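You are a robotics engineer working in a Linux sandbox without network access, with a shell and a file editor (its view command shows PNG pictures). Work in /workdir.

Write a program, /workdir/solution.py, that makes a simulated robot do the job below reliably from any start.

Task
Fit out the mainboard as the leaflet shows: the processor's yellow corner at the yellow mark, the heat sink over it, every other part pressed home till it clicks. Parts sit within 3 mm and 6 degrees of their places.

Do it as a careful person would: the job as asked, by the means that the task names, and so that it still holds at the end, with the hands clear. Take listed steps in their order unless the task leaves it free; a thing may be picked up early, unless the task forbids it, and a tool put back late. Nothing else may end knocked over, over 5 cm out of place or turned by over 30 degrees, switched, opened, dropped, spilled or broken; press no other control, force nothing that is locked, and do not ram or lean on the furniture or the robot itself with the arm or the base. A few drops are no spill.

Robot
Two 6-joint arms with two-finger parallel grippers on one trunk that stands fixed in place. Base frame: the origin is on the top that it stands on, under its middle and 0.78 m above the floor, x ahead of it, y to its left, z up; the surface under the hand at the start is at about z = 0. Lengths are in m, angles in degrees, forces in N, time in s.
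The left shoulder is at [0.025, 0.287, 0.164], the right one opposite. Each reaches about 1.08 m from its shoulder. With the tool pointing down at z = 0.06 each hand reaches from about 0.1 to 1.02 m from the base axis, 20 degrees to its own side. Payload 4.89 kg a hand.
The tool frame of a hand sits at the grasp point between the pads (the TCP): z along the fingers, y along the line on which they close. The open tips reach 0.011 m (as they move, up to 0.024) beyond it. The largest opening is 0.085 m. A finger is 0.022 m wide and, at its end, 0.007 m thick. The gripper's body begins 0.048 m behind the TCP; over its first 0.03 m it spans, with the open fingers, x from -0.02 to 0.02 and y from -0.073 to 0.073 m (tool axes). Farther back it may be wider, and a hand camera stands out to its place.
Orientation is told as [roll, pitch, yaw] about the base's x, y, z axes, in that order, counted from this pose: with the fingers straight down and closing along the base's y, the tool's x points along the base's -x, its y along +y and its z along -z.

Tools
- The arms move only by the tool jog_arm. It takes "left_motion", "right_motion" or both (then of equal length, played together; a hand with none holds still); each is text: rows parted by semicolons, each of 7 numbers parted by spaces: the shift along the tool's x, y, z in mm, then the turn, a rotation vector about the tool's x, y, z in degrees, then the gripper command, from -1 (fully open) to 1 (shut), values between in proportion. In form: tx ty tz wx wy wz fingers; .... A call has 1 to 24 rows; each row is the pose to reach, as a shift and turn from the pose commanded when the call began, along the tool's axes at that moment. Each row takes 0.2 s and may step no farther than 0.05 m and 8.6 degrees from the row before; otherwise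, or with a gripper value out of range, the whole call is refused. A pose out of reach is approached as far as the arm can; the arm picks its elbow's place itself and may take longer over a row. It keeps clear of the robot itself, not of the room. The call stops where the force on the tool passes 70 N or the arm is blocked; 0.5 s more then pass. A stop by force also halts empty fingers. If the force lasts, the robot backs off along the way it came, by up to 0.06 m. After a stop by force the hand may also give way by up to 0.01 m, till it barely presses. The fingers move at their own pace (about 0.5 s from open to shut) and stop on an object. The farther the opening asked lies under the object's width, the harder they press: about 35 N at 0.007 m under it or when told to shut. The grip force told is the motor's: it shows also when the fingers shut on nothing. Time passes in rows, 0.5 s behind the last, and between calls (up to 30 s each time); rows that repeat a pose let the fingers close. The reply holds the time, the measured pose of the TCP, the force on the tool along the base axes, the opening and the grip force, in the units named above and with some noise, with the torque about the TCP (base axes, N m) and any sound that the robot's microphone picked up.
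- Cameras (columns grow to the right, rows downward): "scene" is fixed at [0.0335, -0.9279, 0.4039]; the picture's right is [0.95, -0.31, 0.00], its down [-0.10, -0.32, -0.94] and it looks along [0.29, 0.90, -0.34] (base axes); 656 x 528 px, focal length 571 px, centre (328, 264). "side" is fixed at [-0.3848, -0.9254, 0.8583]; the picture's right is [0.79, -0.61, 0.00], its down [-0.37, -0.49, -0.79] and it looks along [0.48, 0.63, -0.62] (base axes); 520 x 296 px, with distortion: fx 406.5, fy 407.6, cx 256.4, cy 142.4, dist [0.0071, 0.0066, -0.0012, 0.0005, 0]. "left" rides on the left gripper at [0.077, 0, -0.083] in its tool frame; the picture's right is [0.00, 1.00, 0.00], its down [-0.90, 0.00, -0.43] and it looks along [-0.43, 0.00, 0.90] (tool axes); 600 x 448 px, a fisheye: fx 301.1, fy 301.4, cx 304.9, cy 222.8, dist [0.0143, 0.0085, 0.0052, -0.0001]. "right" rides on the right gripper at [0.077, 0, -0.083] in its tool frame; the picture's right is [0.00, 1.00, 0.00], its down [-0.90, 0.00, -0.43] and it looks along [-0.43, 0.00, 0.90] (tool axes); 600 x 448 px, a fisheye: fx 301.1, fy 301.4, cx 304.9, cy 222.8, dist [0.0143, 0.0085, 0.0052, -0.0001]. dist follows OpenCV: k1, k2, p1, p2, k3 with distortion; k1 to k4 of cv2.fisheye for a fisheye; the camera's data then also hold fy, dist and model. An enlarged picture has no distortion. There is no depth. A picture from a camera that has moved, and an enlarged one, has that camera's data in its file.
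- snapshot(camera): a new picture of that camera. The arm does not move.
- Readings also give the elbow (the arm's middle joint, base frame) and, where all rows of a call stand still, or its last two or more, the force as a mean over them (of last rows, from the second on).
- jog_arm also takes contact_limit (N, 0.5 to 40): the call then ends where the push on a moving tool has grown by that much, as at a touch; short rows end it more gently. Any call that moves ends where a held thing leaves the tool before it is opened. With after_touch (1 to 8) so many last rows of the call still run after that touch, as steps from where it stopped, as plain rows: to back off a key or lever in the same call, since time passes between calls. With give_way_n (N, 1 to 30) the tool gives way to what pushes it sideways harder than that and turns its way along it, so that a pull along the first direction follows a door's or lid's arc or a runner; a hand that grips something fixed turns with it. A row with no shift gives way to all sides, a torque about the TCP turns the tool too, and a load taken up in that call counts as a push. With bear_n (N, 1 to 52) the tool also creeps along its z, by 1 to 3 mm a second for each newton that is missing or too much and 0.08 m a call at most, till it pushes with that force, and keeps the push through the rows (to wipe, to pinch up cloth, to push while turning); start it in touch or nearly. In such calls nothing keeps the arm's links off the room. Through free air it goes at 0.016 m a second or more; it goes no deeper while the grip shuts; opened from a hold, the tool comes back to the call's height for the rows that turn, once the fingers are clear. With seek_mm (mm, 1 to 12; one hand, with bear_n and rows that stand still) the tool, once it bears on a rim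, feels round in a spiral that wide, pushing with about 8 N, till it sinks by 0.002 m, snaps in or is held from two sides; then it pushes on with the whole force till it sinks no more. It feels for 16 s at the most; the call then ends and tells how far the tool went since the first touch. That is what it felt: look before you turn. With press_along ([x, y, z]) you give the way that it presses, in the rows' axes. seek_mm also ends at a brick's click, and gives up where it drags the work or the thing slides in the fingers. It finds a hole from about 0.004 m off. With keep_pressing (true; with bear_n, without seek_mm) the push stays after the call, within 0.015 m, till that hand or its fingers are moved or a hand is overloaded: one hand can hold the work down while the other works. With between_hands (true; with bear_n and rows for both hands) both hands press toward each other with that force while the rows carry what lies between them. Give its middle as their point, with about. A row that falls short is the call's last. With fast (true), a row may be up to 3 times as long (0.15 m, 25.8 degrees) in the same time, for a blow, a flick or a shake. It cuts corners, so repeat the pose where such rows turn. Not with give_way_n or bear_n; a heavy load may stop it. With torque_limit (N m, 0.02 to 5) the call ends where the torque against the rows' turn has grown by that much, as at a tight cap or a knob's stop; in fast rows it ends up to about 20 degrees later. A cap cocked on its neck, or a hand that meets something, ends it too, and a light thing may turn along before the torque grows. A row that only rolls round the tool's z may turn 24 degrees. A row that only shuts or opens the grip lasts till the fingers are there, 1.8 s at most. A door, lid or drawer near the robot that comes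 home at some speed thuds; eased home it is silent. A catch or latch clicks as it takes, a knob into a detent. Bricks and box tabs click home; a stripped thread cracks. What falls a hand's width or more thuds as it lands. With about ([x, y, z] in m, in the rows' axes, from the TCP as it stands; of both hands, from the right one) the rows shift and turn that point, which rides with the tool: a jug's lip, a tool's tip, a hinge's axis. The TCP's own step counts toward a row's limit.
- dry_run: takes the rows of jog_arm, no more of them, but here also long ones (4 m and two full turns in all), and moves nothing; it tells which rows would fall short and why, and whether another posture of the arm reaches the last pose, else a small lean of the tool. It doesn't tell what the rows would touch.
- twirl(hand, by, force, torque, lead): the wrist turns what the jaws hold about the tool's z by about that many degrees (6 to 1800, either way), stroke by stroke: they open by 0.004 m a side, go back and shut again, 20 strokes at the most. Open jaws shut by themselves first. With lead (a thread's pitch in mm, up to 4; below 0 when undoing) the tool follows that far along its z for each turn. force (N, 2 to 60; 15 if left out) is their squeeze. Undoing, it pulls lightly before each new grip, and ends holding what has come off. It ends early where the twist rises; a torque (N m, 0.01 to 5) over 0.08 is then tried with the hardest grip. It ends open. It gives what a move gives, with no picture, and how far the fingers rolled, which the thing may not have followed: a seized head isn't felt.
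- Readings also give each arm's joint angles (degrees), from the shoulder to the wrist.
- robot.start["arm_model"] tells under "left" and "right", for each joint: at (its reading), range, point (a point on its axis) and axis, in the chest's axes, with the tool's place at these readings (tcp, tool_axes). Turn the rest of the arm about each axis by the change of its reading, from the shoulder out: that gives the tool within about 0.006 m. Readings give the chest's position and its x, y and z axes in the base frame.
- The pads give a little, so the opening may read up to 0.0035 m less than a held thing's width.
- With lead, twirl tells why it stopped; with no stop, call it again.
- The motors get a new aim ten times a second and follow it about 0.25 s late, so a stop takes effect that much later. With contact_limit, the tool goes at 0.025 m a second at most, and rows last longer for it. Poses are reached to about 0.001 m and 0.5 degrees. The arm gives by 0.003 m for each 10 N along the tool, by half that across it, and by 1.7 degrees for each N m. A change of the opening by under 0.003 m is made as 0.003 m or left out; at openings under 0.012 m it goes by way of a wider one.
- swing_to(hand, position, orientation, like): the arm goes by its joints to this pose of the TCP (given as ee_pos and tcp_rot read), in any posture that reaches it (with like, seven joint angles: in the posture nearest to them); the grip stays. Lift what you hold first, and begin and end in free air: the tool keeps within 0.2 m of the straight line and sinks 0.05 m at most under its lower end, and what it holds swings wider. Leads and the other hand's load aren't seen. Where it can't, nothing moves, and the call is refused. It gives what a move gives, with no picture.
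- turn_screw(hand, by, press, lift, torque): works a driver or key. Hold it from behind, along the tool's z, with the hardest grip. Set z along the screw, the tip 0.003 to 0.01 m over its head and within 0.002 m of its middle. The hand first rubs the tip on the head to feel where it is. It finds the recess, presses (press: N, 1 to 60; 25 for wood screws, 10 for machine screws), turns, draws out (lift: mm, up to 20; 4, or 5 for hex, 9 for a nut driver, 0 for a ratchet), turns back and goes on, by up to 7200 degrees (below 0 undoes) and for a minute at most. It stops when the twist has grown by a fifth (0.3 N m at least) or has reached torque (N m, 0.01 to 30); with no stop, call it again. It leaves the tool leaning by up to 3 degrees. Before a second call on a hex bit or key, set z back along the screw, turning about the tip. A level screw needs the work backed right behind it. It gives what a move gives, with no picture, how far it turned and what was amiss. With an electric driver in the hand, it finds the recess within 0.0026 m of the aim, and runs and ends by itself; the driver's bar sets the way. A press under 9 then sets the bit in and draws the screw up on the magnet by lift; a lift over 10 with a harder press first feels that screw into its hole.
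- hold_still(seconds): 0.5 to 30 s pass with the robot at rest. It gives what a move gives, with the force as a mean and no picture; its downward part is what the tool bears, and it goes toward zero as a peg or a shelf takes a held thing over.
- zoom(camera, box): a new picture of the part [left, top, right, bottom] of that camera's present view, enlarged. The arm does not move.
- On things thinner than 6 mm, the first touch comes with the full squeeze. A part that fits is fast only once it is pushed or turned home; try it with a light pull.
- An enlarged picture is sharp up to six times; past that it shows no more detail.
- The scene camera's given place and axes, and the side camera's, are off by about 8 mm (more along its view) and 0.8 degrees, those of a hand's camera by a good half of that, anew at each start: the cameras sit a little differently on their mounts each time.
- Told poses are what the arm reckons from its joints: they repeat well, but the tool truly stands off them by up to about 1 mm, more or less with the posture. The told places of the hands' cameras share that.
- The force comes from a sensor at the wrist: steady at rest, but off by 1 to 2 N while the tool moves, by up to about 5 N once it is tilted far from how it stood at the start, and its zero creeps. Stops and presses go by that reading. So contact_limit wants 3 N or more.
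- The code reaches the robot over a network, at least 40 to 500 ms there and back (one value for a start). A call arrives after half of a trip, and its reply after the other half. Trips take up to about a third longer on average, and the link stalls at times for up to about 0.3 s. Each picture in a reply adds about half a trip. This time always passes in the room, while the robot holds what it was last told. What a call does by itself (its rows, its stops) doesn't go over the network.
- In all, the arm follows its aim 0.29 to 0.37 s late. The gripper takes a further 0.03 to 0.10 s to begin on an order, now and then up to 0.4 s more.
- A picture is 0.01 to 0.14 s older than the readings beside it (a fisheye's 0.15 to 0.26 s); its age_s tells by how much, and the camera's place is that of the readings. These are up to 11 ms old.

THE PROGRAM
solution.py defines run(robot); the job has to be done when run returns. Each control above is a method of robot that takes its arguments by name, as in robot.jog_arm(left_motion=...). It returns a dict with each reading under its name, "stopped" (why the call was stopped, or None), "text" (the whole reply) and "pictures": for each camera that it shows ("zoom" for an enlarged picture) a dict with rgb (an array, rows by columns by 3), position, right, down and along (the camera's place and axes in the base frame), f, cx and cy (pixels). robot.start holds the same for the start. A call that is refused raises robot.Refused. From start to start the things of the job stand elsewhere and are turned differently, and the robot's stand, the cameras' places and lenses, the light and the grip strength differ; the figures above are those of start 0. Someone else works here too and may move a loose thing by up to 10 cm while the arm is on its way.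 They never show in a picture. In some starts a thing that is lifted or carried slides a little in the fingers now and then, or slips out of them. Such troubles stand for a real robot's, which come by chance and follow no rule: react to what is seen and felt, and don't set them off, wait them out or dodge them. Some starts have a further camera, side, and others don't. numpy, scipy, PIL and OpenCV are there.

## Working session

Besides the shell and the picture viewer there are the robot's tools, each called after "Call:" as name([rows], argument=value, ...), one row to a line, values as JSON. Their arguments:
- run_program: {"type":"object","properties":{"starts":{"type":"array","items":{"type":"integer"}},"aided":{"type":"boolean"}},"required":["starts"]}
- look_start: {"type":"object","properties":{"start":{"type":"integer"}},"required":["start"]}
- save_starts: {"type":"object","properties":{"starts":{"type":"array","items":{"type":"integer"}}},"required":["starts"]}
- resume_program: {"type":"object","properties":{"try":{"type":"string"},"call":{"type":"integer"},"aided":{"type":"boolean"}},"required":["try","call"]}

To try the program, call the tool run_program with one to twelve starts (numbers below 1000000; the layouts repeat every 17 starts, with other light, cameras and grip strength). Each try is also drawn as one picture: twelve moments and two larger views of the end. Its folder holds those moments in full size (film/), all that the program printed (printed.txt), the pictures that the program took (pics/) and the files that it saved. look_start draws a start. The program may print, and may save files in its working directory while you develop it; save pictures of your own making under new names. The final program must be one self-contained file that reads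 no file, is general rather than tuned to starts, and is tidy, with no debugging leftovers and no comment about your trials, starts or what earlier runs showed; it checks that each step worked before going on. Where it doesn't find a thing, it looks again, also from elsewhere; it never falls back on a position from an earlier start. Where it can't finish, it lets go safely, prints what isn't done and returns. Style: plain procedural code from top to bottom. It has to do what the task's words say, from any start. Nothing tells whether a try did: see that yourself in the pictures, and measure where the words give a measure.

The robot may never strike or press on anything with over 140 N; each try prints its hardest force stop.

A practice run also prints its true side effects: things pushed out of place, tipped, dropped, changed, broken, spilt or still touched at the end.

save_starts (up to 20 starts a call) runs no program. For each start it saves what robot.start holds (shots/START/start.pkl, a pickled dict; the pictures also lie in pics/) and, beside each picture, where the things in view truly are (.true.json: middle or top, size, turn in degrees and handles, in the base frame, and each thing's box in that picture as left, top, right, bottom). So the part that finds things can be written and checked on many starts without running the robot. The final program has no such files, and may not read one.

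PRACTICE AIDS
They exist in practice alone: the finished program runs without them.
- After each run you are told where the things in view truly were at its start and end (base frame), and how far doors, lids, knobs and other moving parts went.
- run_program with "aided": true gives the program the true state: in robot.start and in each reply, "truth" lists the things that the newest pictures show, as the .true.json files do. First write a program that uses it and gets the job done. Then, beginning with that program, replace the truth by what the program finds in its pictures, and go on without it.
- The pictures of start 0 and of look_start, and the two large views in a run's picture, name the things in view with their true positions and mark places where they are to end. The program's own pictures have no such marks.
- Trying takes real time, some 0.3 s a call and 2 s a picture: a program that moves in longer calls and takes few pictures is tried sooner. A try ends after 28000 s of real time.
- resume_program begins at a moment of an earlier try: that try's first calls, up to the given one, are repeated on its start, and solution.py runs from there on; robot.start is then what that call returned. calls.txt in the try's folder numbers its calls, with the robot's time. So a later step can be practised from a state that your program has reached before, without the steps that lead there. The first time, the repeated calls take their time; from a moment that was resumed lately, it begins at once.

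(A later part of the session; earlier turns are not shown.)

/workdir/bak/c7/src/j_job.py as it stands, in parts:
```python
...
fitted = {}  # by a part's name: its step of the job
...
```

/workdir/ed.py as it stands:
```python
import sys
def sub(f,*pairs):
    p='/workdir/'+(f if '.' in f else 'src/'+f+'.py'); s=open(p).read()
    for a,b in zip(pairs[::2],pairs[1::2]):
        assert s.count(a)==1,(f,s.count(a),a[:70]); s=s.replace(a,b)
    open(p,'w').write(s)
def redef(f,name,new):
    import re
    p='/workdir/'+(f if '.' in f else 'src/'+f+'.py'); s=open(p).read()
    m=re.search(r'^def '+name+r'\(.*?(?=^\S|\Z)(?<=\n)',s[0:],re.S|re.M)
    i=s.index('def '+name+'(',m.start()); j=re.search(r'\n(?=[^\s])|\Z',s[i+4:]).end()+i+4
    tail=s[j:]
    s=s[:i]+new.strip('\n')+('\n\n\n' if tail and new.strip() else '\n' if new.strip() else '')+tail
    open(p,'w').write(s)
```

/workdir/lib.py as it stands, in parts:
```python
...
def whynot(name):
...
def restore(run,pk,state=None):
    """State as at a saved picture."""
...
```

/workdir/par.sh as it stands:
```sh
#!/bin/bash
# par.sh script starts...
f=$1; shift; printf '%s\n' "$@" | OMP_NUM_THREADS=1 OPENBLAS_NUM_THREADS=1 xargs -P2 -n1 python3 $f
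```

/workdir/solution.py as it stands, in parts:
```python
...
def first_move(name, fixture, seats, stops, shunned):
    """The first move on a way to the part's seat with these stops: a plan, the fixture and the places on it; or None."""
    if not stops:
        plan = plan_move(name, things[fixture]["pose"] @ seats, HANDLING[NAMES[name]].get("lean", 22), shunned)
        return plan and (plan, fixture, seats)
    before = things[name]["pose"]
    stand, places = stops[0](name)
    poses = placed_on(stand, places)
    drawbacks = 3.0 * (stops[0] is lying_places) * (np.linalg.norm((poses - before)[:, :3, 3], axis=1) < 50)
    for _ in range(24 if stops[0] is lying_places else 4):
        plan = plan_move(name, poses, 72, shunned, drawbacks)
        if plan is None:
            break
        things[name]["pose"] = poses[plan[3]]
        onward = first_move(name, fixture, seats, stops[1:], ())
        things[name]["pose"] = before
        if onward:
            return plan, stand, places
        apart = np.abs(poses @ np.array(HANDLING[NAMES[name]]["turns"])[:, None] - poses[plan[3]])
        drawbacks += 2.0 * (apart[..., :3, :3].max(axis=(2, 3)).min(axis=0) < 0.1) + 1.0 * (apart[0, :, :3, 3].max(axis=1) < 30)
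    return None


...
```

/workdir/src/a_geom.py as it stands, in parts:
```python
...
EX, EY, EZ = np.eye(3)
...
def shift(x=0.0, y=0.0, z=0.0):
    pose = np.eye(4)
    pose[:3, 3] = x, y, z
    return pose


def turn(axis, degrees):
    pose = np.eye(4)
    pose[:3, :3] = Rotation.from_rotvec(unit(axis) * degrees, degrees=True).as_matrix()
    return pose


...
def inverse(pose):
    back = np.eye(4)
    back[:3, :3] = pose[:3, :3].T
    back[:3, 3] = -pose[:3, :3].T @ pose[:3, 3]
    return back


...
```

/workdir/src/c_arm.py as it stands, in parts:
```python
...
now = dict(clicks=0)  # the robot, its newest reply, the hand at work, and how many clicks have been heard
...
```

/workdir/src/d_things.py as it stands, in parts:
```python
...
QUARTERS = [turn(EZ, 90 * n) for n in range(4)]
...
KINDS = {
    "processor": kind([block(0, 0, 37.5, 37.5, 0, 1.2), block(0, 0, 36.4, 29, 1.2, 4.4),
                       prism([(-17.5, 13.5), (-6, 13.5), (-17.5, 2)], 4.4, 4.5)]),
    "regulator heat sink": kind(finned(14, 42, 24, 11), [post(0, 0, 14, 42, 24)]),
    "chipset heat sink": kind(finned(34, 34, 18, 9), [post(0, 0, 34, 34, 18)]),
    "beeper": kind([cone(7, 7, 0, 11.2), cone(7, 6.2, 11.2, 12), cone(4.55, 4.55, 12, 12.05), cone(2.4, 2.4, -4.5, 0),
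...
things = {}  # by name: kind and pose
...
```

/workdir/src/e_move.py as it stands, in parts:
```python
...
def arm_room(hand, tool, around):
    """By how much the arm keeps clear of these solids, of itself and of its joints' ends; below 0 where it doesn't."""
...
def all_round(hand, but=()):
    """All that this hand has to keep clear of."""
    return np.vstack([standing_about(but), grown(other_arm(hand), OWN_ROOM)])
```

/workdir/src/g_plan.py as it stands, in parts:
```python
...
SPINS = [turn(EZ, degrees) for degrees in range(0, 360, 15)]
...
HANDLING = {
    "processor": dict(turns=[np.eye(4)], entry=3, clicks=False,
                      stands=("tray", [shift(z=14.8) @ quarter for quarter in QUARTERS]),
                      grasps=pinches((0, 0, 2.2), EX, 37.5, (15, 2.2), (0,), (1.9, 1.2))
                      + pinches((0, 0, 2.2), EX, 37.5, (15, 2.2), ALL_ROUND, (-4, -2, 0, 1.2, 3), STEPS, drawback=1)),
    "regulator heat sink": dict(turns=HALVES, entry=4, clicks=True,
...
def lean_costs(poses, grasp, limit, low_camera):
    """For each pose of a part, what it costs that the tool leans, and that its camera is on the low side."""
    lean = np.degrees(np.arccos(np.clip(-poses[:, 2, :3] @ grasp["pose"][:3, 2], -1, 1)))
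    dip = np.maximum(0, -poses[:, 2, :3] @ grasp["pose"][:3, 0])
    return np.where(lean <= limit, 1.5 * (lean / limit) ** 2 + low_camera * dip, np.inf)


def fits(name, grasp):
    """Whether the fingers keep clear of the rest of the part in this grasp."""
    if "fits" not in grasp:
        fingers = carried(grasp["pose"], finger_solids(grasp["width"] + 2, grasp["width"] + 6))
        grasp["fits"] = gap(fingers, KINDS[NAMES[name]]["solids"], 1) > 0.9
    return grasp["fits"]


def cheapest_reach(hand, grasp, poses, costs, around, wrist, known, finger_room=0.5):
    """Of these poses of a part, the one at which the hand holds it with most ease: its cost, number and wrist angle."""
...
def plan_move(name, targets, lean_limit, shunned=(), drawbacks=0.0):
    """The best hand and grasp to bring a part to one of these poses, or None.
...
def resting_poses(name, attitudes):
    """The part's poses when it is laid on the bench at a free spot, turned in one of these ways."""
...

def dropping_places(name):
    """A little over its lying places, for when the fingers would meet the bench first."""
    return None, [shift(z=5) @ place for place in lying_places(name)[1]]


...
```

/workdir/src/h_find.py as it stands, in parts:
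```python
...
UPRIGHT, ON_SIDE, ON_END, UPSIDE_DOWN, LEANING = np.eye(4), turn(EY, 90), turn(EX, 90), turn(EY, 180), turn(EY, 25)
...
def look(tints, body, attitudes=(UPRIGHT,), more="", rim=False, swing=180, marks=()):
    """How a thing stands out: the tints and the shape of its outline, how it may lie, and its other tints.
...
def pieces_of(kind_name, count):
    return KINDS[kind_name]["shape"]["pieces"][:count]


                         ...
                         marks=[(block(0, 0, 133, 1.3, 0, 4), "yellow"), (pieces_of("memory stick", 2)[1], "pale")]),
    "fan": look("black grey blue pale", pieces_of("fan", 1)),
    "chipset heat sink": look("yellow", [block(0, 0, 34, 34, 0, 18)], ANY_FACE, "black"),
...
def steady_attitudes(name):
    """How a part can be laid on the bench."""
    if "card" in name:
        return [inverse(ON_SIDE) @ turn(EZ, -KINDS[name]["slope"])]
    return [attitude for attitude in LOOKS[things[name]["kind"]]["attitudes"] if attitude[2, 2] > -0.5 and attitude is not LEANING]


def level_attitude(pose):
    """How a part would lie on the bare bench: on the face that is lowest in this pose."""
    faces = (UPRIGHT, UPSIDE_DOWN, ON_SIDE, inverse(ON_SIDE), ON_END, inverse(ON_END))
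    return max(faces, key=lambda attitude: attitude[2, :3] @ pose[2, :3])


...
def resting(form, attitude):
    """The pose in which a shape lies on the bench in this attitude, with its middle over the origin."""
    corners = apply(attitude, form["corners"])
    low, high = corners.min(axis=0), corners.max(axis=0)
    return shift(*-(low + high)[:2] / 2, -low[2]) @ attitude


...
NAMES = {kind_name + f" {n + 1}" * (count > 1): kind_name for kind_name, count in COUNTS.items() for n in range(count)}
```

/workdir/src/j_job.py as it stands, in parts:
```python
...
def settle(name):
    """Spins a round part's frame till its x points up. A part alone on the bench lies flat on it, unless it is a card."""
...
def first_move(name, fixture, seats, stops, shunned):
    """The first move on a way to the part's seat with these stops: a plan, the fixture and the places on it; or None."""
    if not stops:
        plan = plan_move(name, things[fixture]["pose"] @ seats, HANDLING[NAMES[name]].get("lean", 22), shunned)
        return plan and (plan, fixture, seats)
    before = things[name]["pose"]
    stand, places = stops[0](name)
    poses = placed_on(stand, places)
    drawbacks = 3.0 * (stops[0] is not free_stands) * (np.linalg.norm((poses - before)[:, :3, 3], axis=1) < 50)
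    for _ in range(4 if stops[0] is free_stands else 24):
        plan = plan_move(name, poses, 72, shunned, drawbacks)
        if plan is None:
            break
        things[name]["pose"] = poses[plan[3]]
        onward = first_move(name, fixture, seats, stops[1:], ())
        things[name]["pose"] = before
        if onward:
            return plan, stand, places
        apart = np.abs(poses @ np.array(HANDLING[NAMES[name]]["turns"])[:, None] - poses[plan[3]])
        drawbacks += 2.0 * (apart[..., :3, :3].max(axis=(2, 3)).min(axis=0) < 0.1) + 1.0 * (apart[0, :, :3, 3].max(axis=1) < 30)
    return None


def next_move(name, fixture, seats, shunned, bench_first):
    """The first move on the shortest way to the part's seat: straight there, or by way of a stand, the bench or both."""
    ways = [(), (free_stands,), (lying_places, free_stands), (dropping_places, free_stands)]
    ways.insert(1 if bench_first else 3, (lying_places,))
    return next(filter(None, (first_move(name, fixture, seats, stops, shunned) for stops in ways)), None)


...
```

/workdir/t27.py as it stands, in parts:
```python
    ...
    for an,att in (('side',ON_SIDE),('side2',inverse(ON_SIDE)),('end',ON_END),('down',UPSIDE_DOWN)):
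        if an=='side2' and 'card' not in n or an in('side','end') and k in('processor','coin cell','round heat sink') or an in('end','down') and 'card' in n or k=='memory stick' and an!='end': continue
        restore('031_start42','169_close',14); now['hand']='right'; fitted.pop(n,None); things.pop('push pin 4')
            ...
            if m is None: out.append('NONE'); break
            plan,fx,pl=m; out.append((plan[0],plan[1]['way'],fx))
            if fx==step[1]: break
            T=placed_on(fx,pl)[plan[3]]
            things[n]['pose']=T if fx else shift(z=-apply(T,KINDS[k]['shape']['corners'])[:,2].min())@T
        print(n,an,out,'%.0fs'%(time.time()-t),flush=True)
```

```bash
cd /workdir && cat > e7.py <<'E'
from ed import *
redef('g_plan','dropping_places','''def tipping_move(name, shunned):
    """For a part that is upside down: a move that lets it go on its edge, so that it falls over the other way; or None."""
    places = resting_poses(name, [turn(EY, 60) @ quarter for quarter in QUARTERS])
    plan = level_attitude(things[name]["pose"]) is UPSIDE_DOWN and plan_move(name, places, 72, shunned)
    return (plan, None, places) if plan else None
''')
sub('j_job','''3.0 * (stops[0] is not free_stands) *''','''3.0 * (stops[0] is lying_places) *''')
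sub('j_job','''range(4 if stops[0] is free_stands else 24)''','''range(24 if stops[0] is lying_places else 4)''')
sub('j_job',''', (dropping_places, free_stands)]''',']')
sub('j_job','''    return next(filter(None, (first_move(name, fixture, seats, stops, shunned) for stops in ways)), None)''','''    moves = (first_move(name, fixture, seats, stops, shunned) for stops in ways)
    return next(filter(None, moves), None) or tipping_move(name, shunned)''')
sub('h_find','''        return [inverse(ON_SIDE) @ turn(EZ, -KINDS[name]["slope"])]''','''        return [inverse(ON_SIDE) @ turn(EZ, -KINDS[name]["slope"]), ON_SIDE]''')
sub('h_find','''look("black grey blue pale", pieces_of("fan", 1))''','''look("black grey blue pale", pieces_of("fan", 1), (UPRIGHT, ON_SIDE))''')
E
python3 e7.py; sed -i "s/T if fx else shift/T if fx else (T:=T@turn(np.cross(T[2,:3],EZ),-angle_between(T[2,:3],EZ)) if .4<T[2,2]<.6 and k in ('fan','processor','coin cell') else levelled(k,T) if 'card' not in n else T)*0+shift/" t27.py; ./par.sh t27.py 0 1 | grep -E 'down|fan|card'
```

```text
push pin 1 down ['NONE'] 13s
regulator heat sink 1 down [('right', (0, 225, 1), None), ('right', (0, 300, 1), None), ('right', (0, 15, 0), 'board')] 3s
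beeper down ['NONE'] 11s
fan side [('right', (1, -90, 0), None), ('right', (1, -45, 1), None), ('right', (1, 0, 0), 'round heat sink')] 7s
fan end [('right', (1, -45, 1), None), ('right', (1, 0, 0), 'round heat sink')] 2s
fan down [('right', (1, -150, 1), None), ('right', (1, 60, 0), None), ('right', (1, 0, 1), 'round heat sink')] 5s
coin cell down ['NONE'] 2s
chipset heat sink down [('right', (0, -135, 1), None), ('right', (0, -60, 1), None), ('right', (1, 0, 1), 'board')] 5s
processor down ['NONE'] 0s
round heat sink down ['NONE'] 0s
blue card side [('right', (1, -90, 0), None), ('right', (1, -50, 1), 'holder'), ('left', (0, 0, 1), 'board')] 5s
blue card side2 [('left', (1, 60, 0), 'board')] 0s
```

```bash
cd /workdir && cat > e7.py <<'E'
from ed import *
redef('g_plan','tipping_move','''def tipping_move(name, shunned):
    """For a part that is upside down: a move that lets it go aslant, so that it falls over the other way; or None."""
    for height in (0, 5, 11) if level_attitude(things[name]["pose"]) is UPSIDE_DOWN else ():
        places = [shift(z=height) @ pose for pose in resting_poses(name, [turn(EY, 60) @ quarter for quarter in QUARTERS])]
        plan = plan_move(name, places, 72, shunned)
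        if plan:
            return plan, None, places
    return None
''')
E
python3 e7.py; sed -i "s/if an=='side2' and/if an!='down' or k in ('chipset heat sink','regulator heat sink') or an=='side2' and/; s/        print(n,an,out/        print(n,an,out/; s/out.append((plan\[0\],plan\[1\]\['way'\],fx))/out.append((plan[0],plan[1]['way'],fx,round(pl[plan[3]][2,3])))/" t27.py; ./par.sh t27.py 0 1 | grep -E 'down|fan|card'
```

```text
beeper down ['NONE'] 15s
processor down ['NONE'] 1s
round heat sink down ['NONE'] 1s
push pin 1 down ['NONE'] 18s
fan down [('right', (1, -150, 1), None, 25), ('right', (1, 60, 0), None, 0), ('right', (1, 0, 1), 'round heat sink', 30)] 5s
coin cell down ['NONE'] 6s
```

```bash
cd /workdir && cat > t26.py <<'E'
exec(open('lib.py').read())
for n in ('push pin 1','processor','coin cell'):
    k=NAMES[n]
    restore('031_start42','169_close',14); now['hand']='right'; fitted.pop(n,None); things.pop('push pin 4')
    things[n]['pose']=shift(450,-330)@turn(EZ,20)@resting(KINDS[k]['shape'],UPSIDE_DOWN); settle(n); whynot(n)
    print(level_attitude(things[n]['pose']) is UPSIDE_DOWN, tipping_move(n,[]) is None)
E
python3 t26.py; grep -n "def tipping_move" -A12 src/g_plan.py | head -30; grep -n "def next_move" -A8 src/j_job.py
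```

```text
push pin 1 [ 450. -330.   16.] up [-0. -0. -1.] z [-0. -0. -1.] lowest 0.0 {}
    right [(3.5, 20, (1, -180, 0), 0), (3.5, 20, (1, -180, 0), 1), (3.5, 20, (1, -180, 0), 2)] ways ok [-180, -165, -150, -135, -120, 120, 135, 150, 165]
    left [(3.5, 20, (1, -180, 0), 0), (3.5, 20, (1, -180, 0), 1), (3.5, 20, (1, -180, 0), 2)] ways ok [-180, -165, -150, -135, 135, 150, 165]
True True
processor [ 450. -330.    2.] up [-0.  0. -1.] z [ 0.  0. -1.] lowest 0.0 {}
    right [(1.8, 20, (0, -180, 0), 0), (1.8, 20, (0, -180, 1), 0), (1.8, 20, (0, -180, 0), 0)] ways ok [-180, -165, 165]
    left [(1.8, 11, (0, -180, 0), 0), (1.8, 20, (0, -180, 1), 0), (1.8, 11, (0, -180, 0), 0)] ways ok [-180, -165]
True True
coin cell [ 450. -330.    2.] up [-0. -0. -1.] z [-0. -0. -1.] lowest 0.0 {}
    right [(0.1, 20, (1, -180, 0), 0), (0.1, 20, (1, -180, 1), 12), (0.1, 20, (1, -180, 0), 0)] ways ok [-180]
    left [(0.1, 20, (1, -180, 0), 0), (0.1, 20, (1, -180, 1), 12), (0.1, 20, (1, -180, 0), 0)] ways ok [-180]
True True
222:def tipping_move(name, shunned):
223-    """For a part that is upside down: a move that lets it go aslant, so that it falls over the other way; or None."""
224-    for height in (0, 5, 11) if level_attitude(things[name]["pose"]) is UPSIDE_DOWN else ():
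225-        places = [shift(z=height) @ pose for pose in resting_poses(name, [turn(EY, 60) @ quarter for quarter in QUARTERS])]
226-        plan = plan_move(name, places, 72, shunned)
227-        if plan:
228-            return plan, None, places
229-    return None
230-
231-
232-def offers_at(meeting, giver, grasp, grasps, around):
233-    """The grasps by which the other hand can take a part that is held out in this pose, the best first."""
234-    tool = meeting @ grasp["pose"]
182:def next_move(name, fixture, seats, shunned, bench_first):
183-    """The first move on the shortest way to the part's seat: straight there, or by way of a stand, the bench or both."""
184-    ways = [(), (free_stands,), (lying_places, free_stands)]
185-    ways.insert(1 if bench_first else 3, (lying_places,))
186-    moves = (first_move(name, fixture, seats, stops, shunned) for stops in ways)
187-    return next(filter(None, moves), None) or tipping_move(name, shunned)
188-
189-
190-def clear_away(name, spared=()):
```

```bash
cd /workdir && cat > t26.py <<'E'
exec(open('lib.py').read())
n='push pin 1'; k=NAMES[n]
restore('031_start42','169_close',14); now['hand']='right'; fitted.pop(n,None); things.pop('push pin 4')
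things[n]['pose']=shift(450,-330)@turn(EZ,20)@resting(KINDS[k]['shape'],UPSIDE_DOWN); settle(n)
places=np.array([shift(z=11)@p for p in resting_poses(n,[turn(EY,60)@q for q in QUARTERS])]); ar=all_round('right',[n])
starts=things[n]['pose']@np.array(SPINS)
for g in HANDLING[k]['grasps']:
    if abs(g['way'][1])==120 and g['way'][0]==1:
        a=cheapest_reach('right',g,starts,lean_costs(starts,g,62,.2),ar,0,{})
        if a[1] is not None:
            lc=lean_costs(places,g,72,1.5); print(g['way'],round(g['cost'],2),fits(n,g),a[:2],lc.min(),cheapest_reach('right',g,places,lc,ar,0,{})[:2],max(arm_room('right',p@g['pose'],ar) for p in places[lc<9]))
E
python3 t26.py | head
```

```text
(1, -120, 0) 2.4 True (np.float64(3.2247172421591532), np.int64(5)) 2.3407047723489125 (inf, None) -15.276957419816355
(1, -120, 0) 2.57 True (np.float64(2.213907822945386), np.int64(5)) 2.3407047723489125 (inf, None) -17.009008127383836
(1, -120, 0) 2.81 True (np.float64(1.9556906593419152), np.int64(5)) 2.3407047723489125 (inf, None) -18.741058834951318
(1, -120, 0) 2.44 True (np.float64(2.4188529654584863), np.int64(5)) 2.3407047723489125 (inf, None) -17.509008213983563
(1, -120, 0) 2.71 True (np.float64(1.9613239532383577), np.int64(5)) 2.3407047723489125 (inf, None) -19.241058921551044
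(1, -120, 0) 2.37 True (np.float64(2.683741276529675), np.int64(5)) 2.3407047723489125 (inf, None) -18.009008300583297
(1, -120, 0) 2.67 True (np.float64(2.0183002824153986), np.int64(5)) 2.3407047723489125 (inf, None) -19.74105900815077
(1, -120, 0) 2.33 True (np.float64(3.008572727331842), np.int64(5)) 2.3407047723489125 (inf, None) -18.509008387183023
(1, -120, 0) 2.67 True (np.float64(2.1352197250206513), np.int64(5)) 2.3407047723489125 (inf, None) -20.241059094750504
(1, -120, 0) 2.67 True (np.float64(2.4229921915608528), np.int64(5)) 2.3407047723489125 (inf, None) -20.9910592246501
```

```bash
cd /workdir; ls; wc -l src/*.py
```

```text
__pycache__
a1.py
a2.py
a3.py
a4.py
ba.py
bak
base.py
cache.pk
cal_left_1.npy
cal_right_1.npy
cl.sh
dbg.py
dev.py
e1.py
e2.py
e3.py
e4.py
e5.py
e6.py
e7.py
ed.py
g.png
grid.py
lib.py
m1.py
m2.py
m3.py
meas.py
mk.sh
mkcache.py
mock.py
mont.py
noroute.pk
p1.py
par.sh
pics
probe2.pk
probe3.pk
q1.py
q10.py
q11.py
q12.py
q13.py
q2.py
q3.py
q4.py
q5.py
q6.py
q7.py
q8.py
q9.py
runs
s1.py
shots
show.sh
solution.py
src
start0
sumlog.py
sweep.py
t1.py
t10.py
t11.py
t12.py
t13.py
t14.py
t15.py
t16.py
t2.py
t20.py
t21.py
t22.py
t23.py
t24.py
t25.py
t26.py
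t27.py
t3.py
t4.py
t5.py
t6.py
t7.py
t8.py
t9.py
v
x1.py
x2.py
x3.py
x_common.py
xcache.py
xdrop.py
   137 src/a_geom.py
   128 src/b_fit.py
   251 src/c_arm.py
   151 src/d_things.py
   142 src/e_move.py
   105 src/f_look.py
   285 src/g_plan.py
   115 src/h_calib.py
   351 src/h_find.py
   415 src/i_handle.py
   328 src/j_job.py
  2408 total
```

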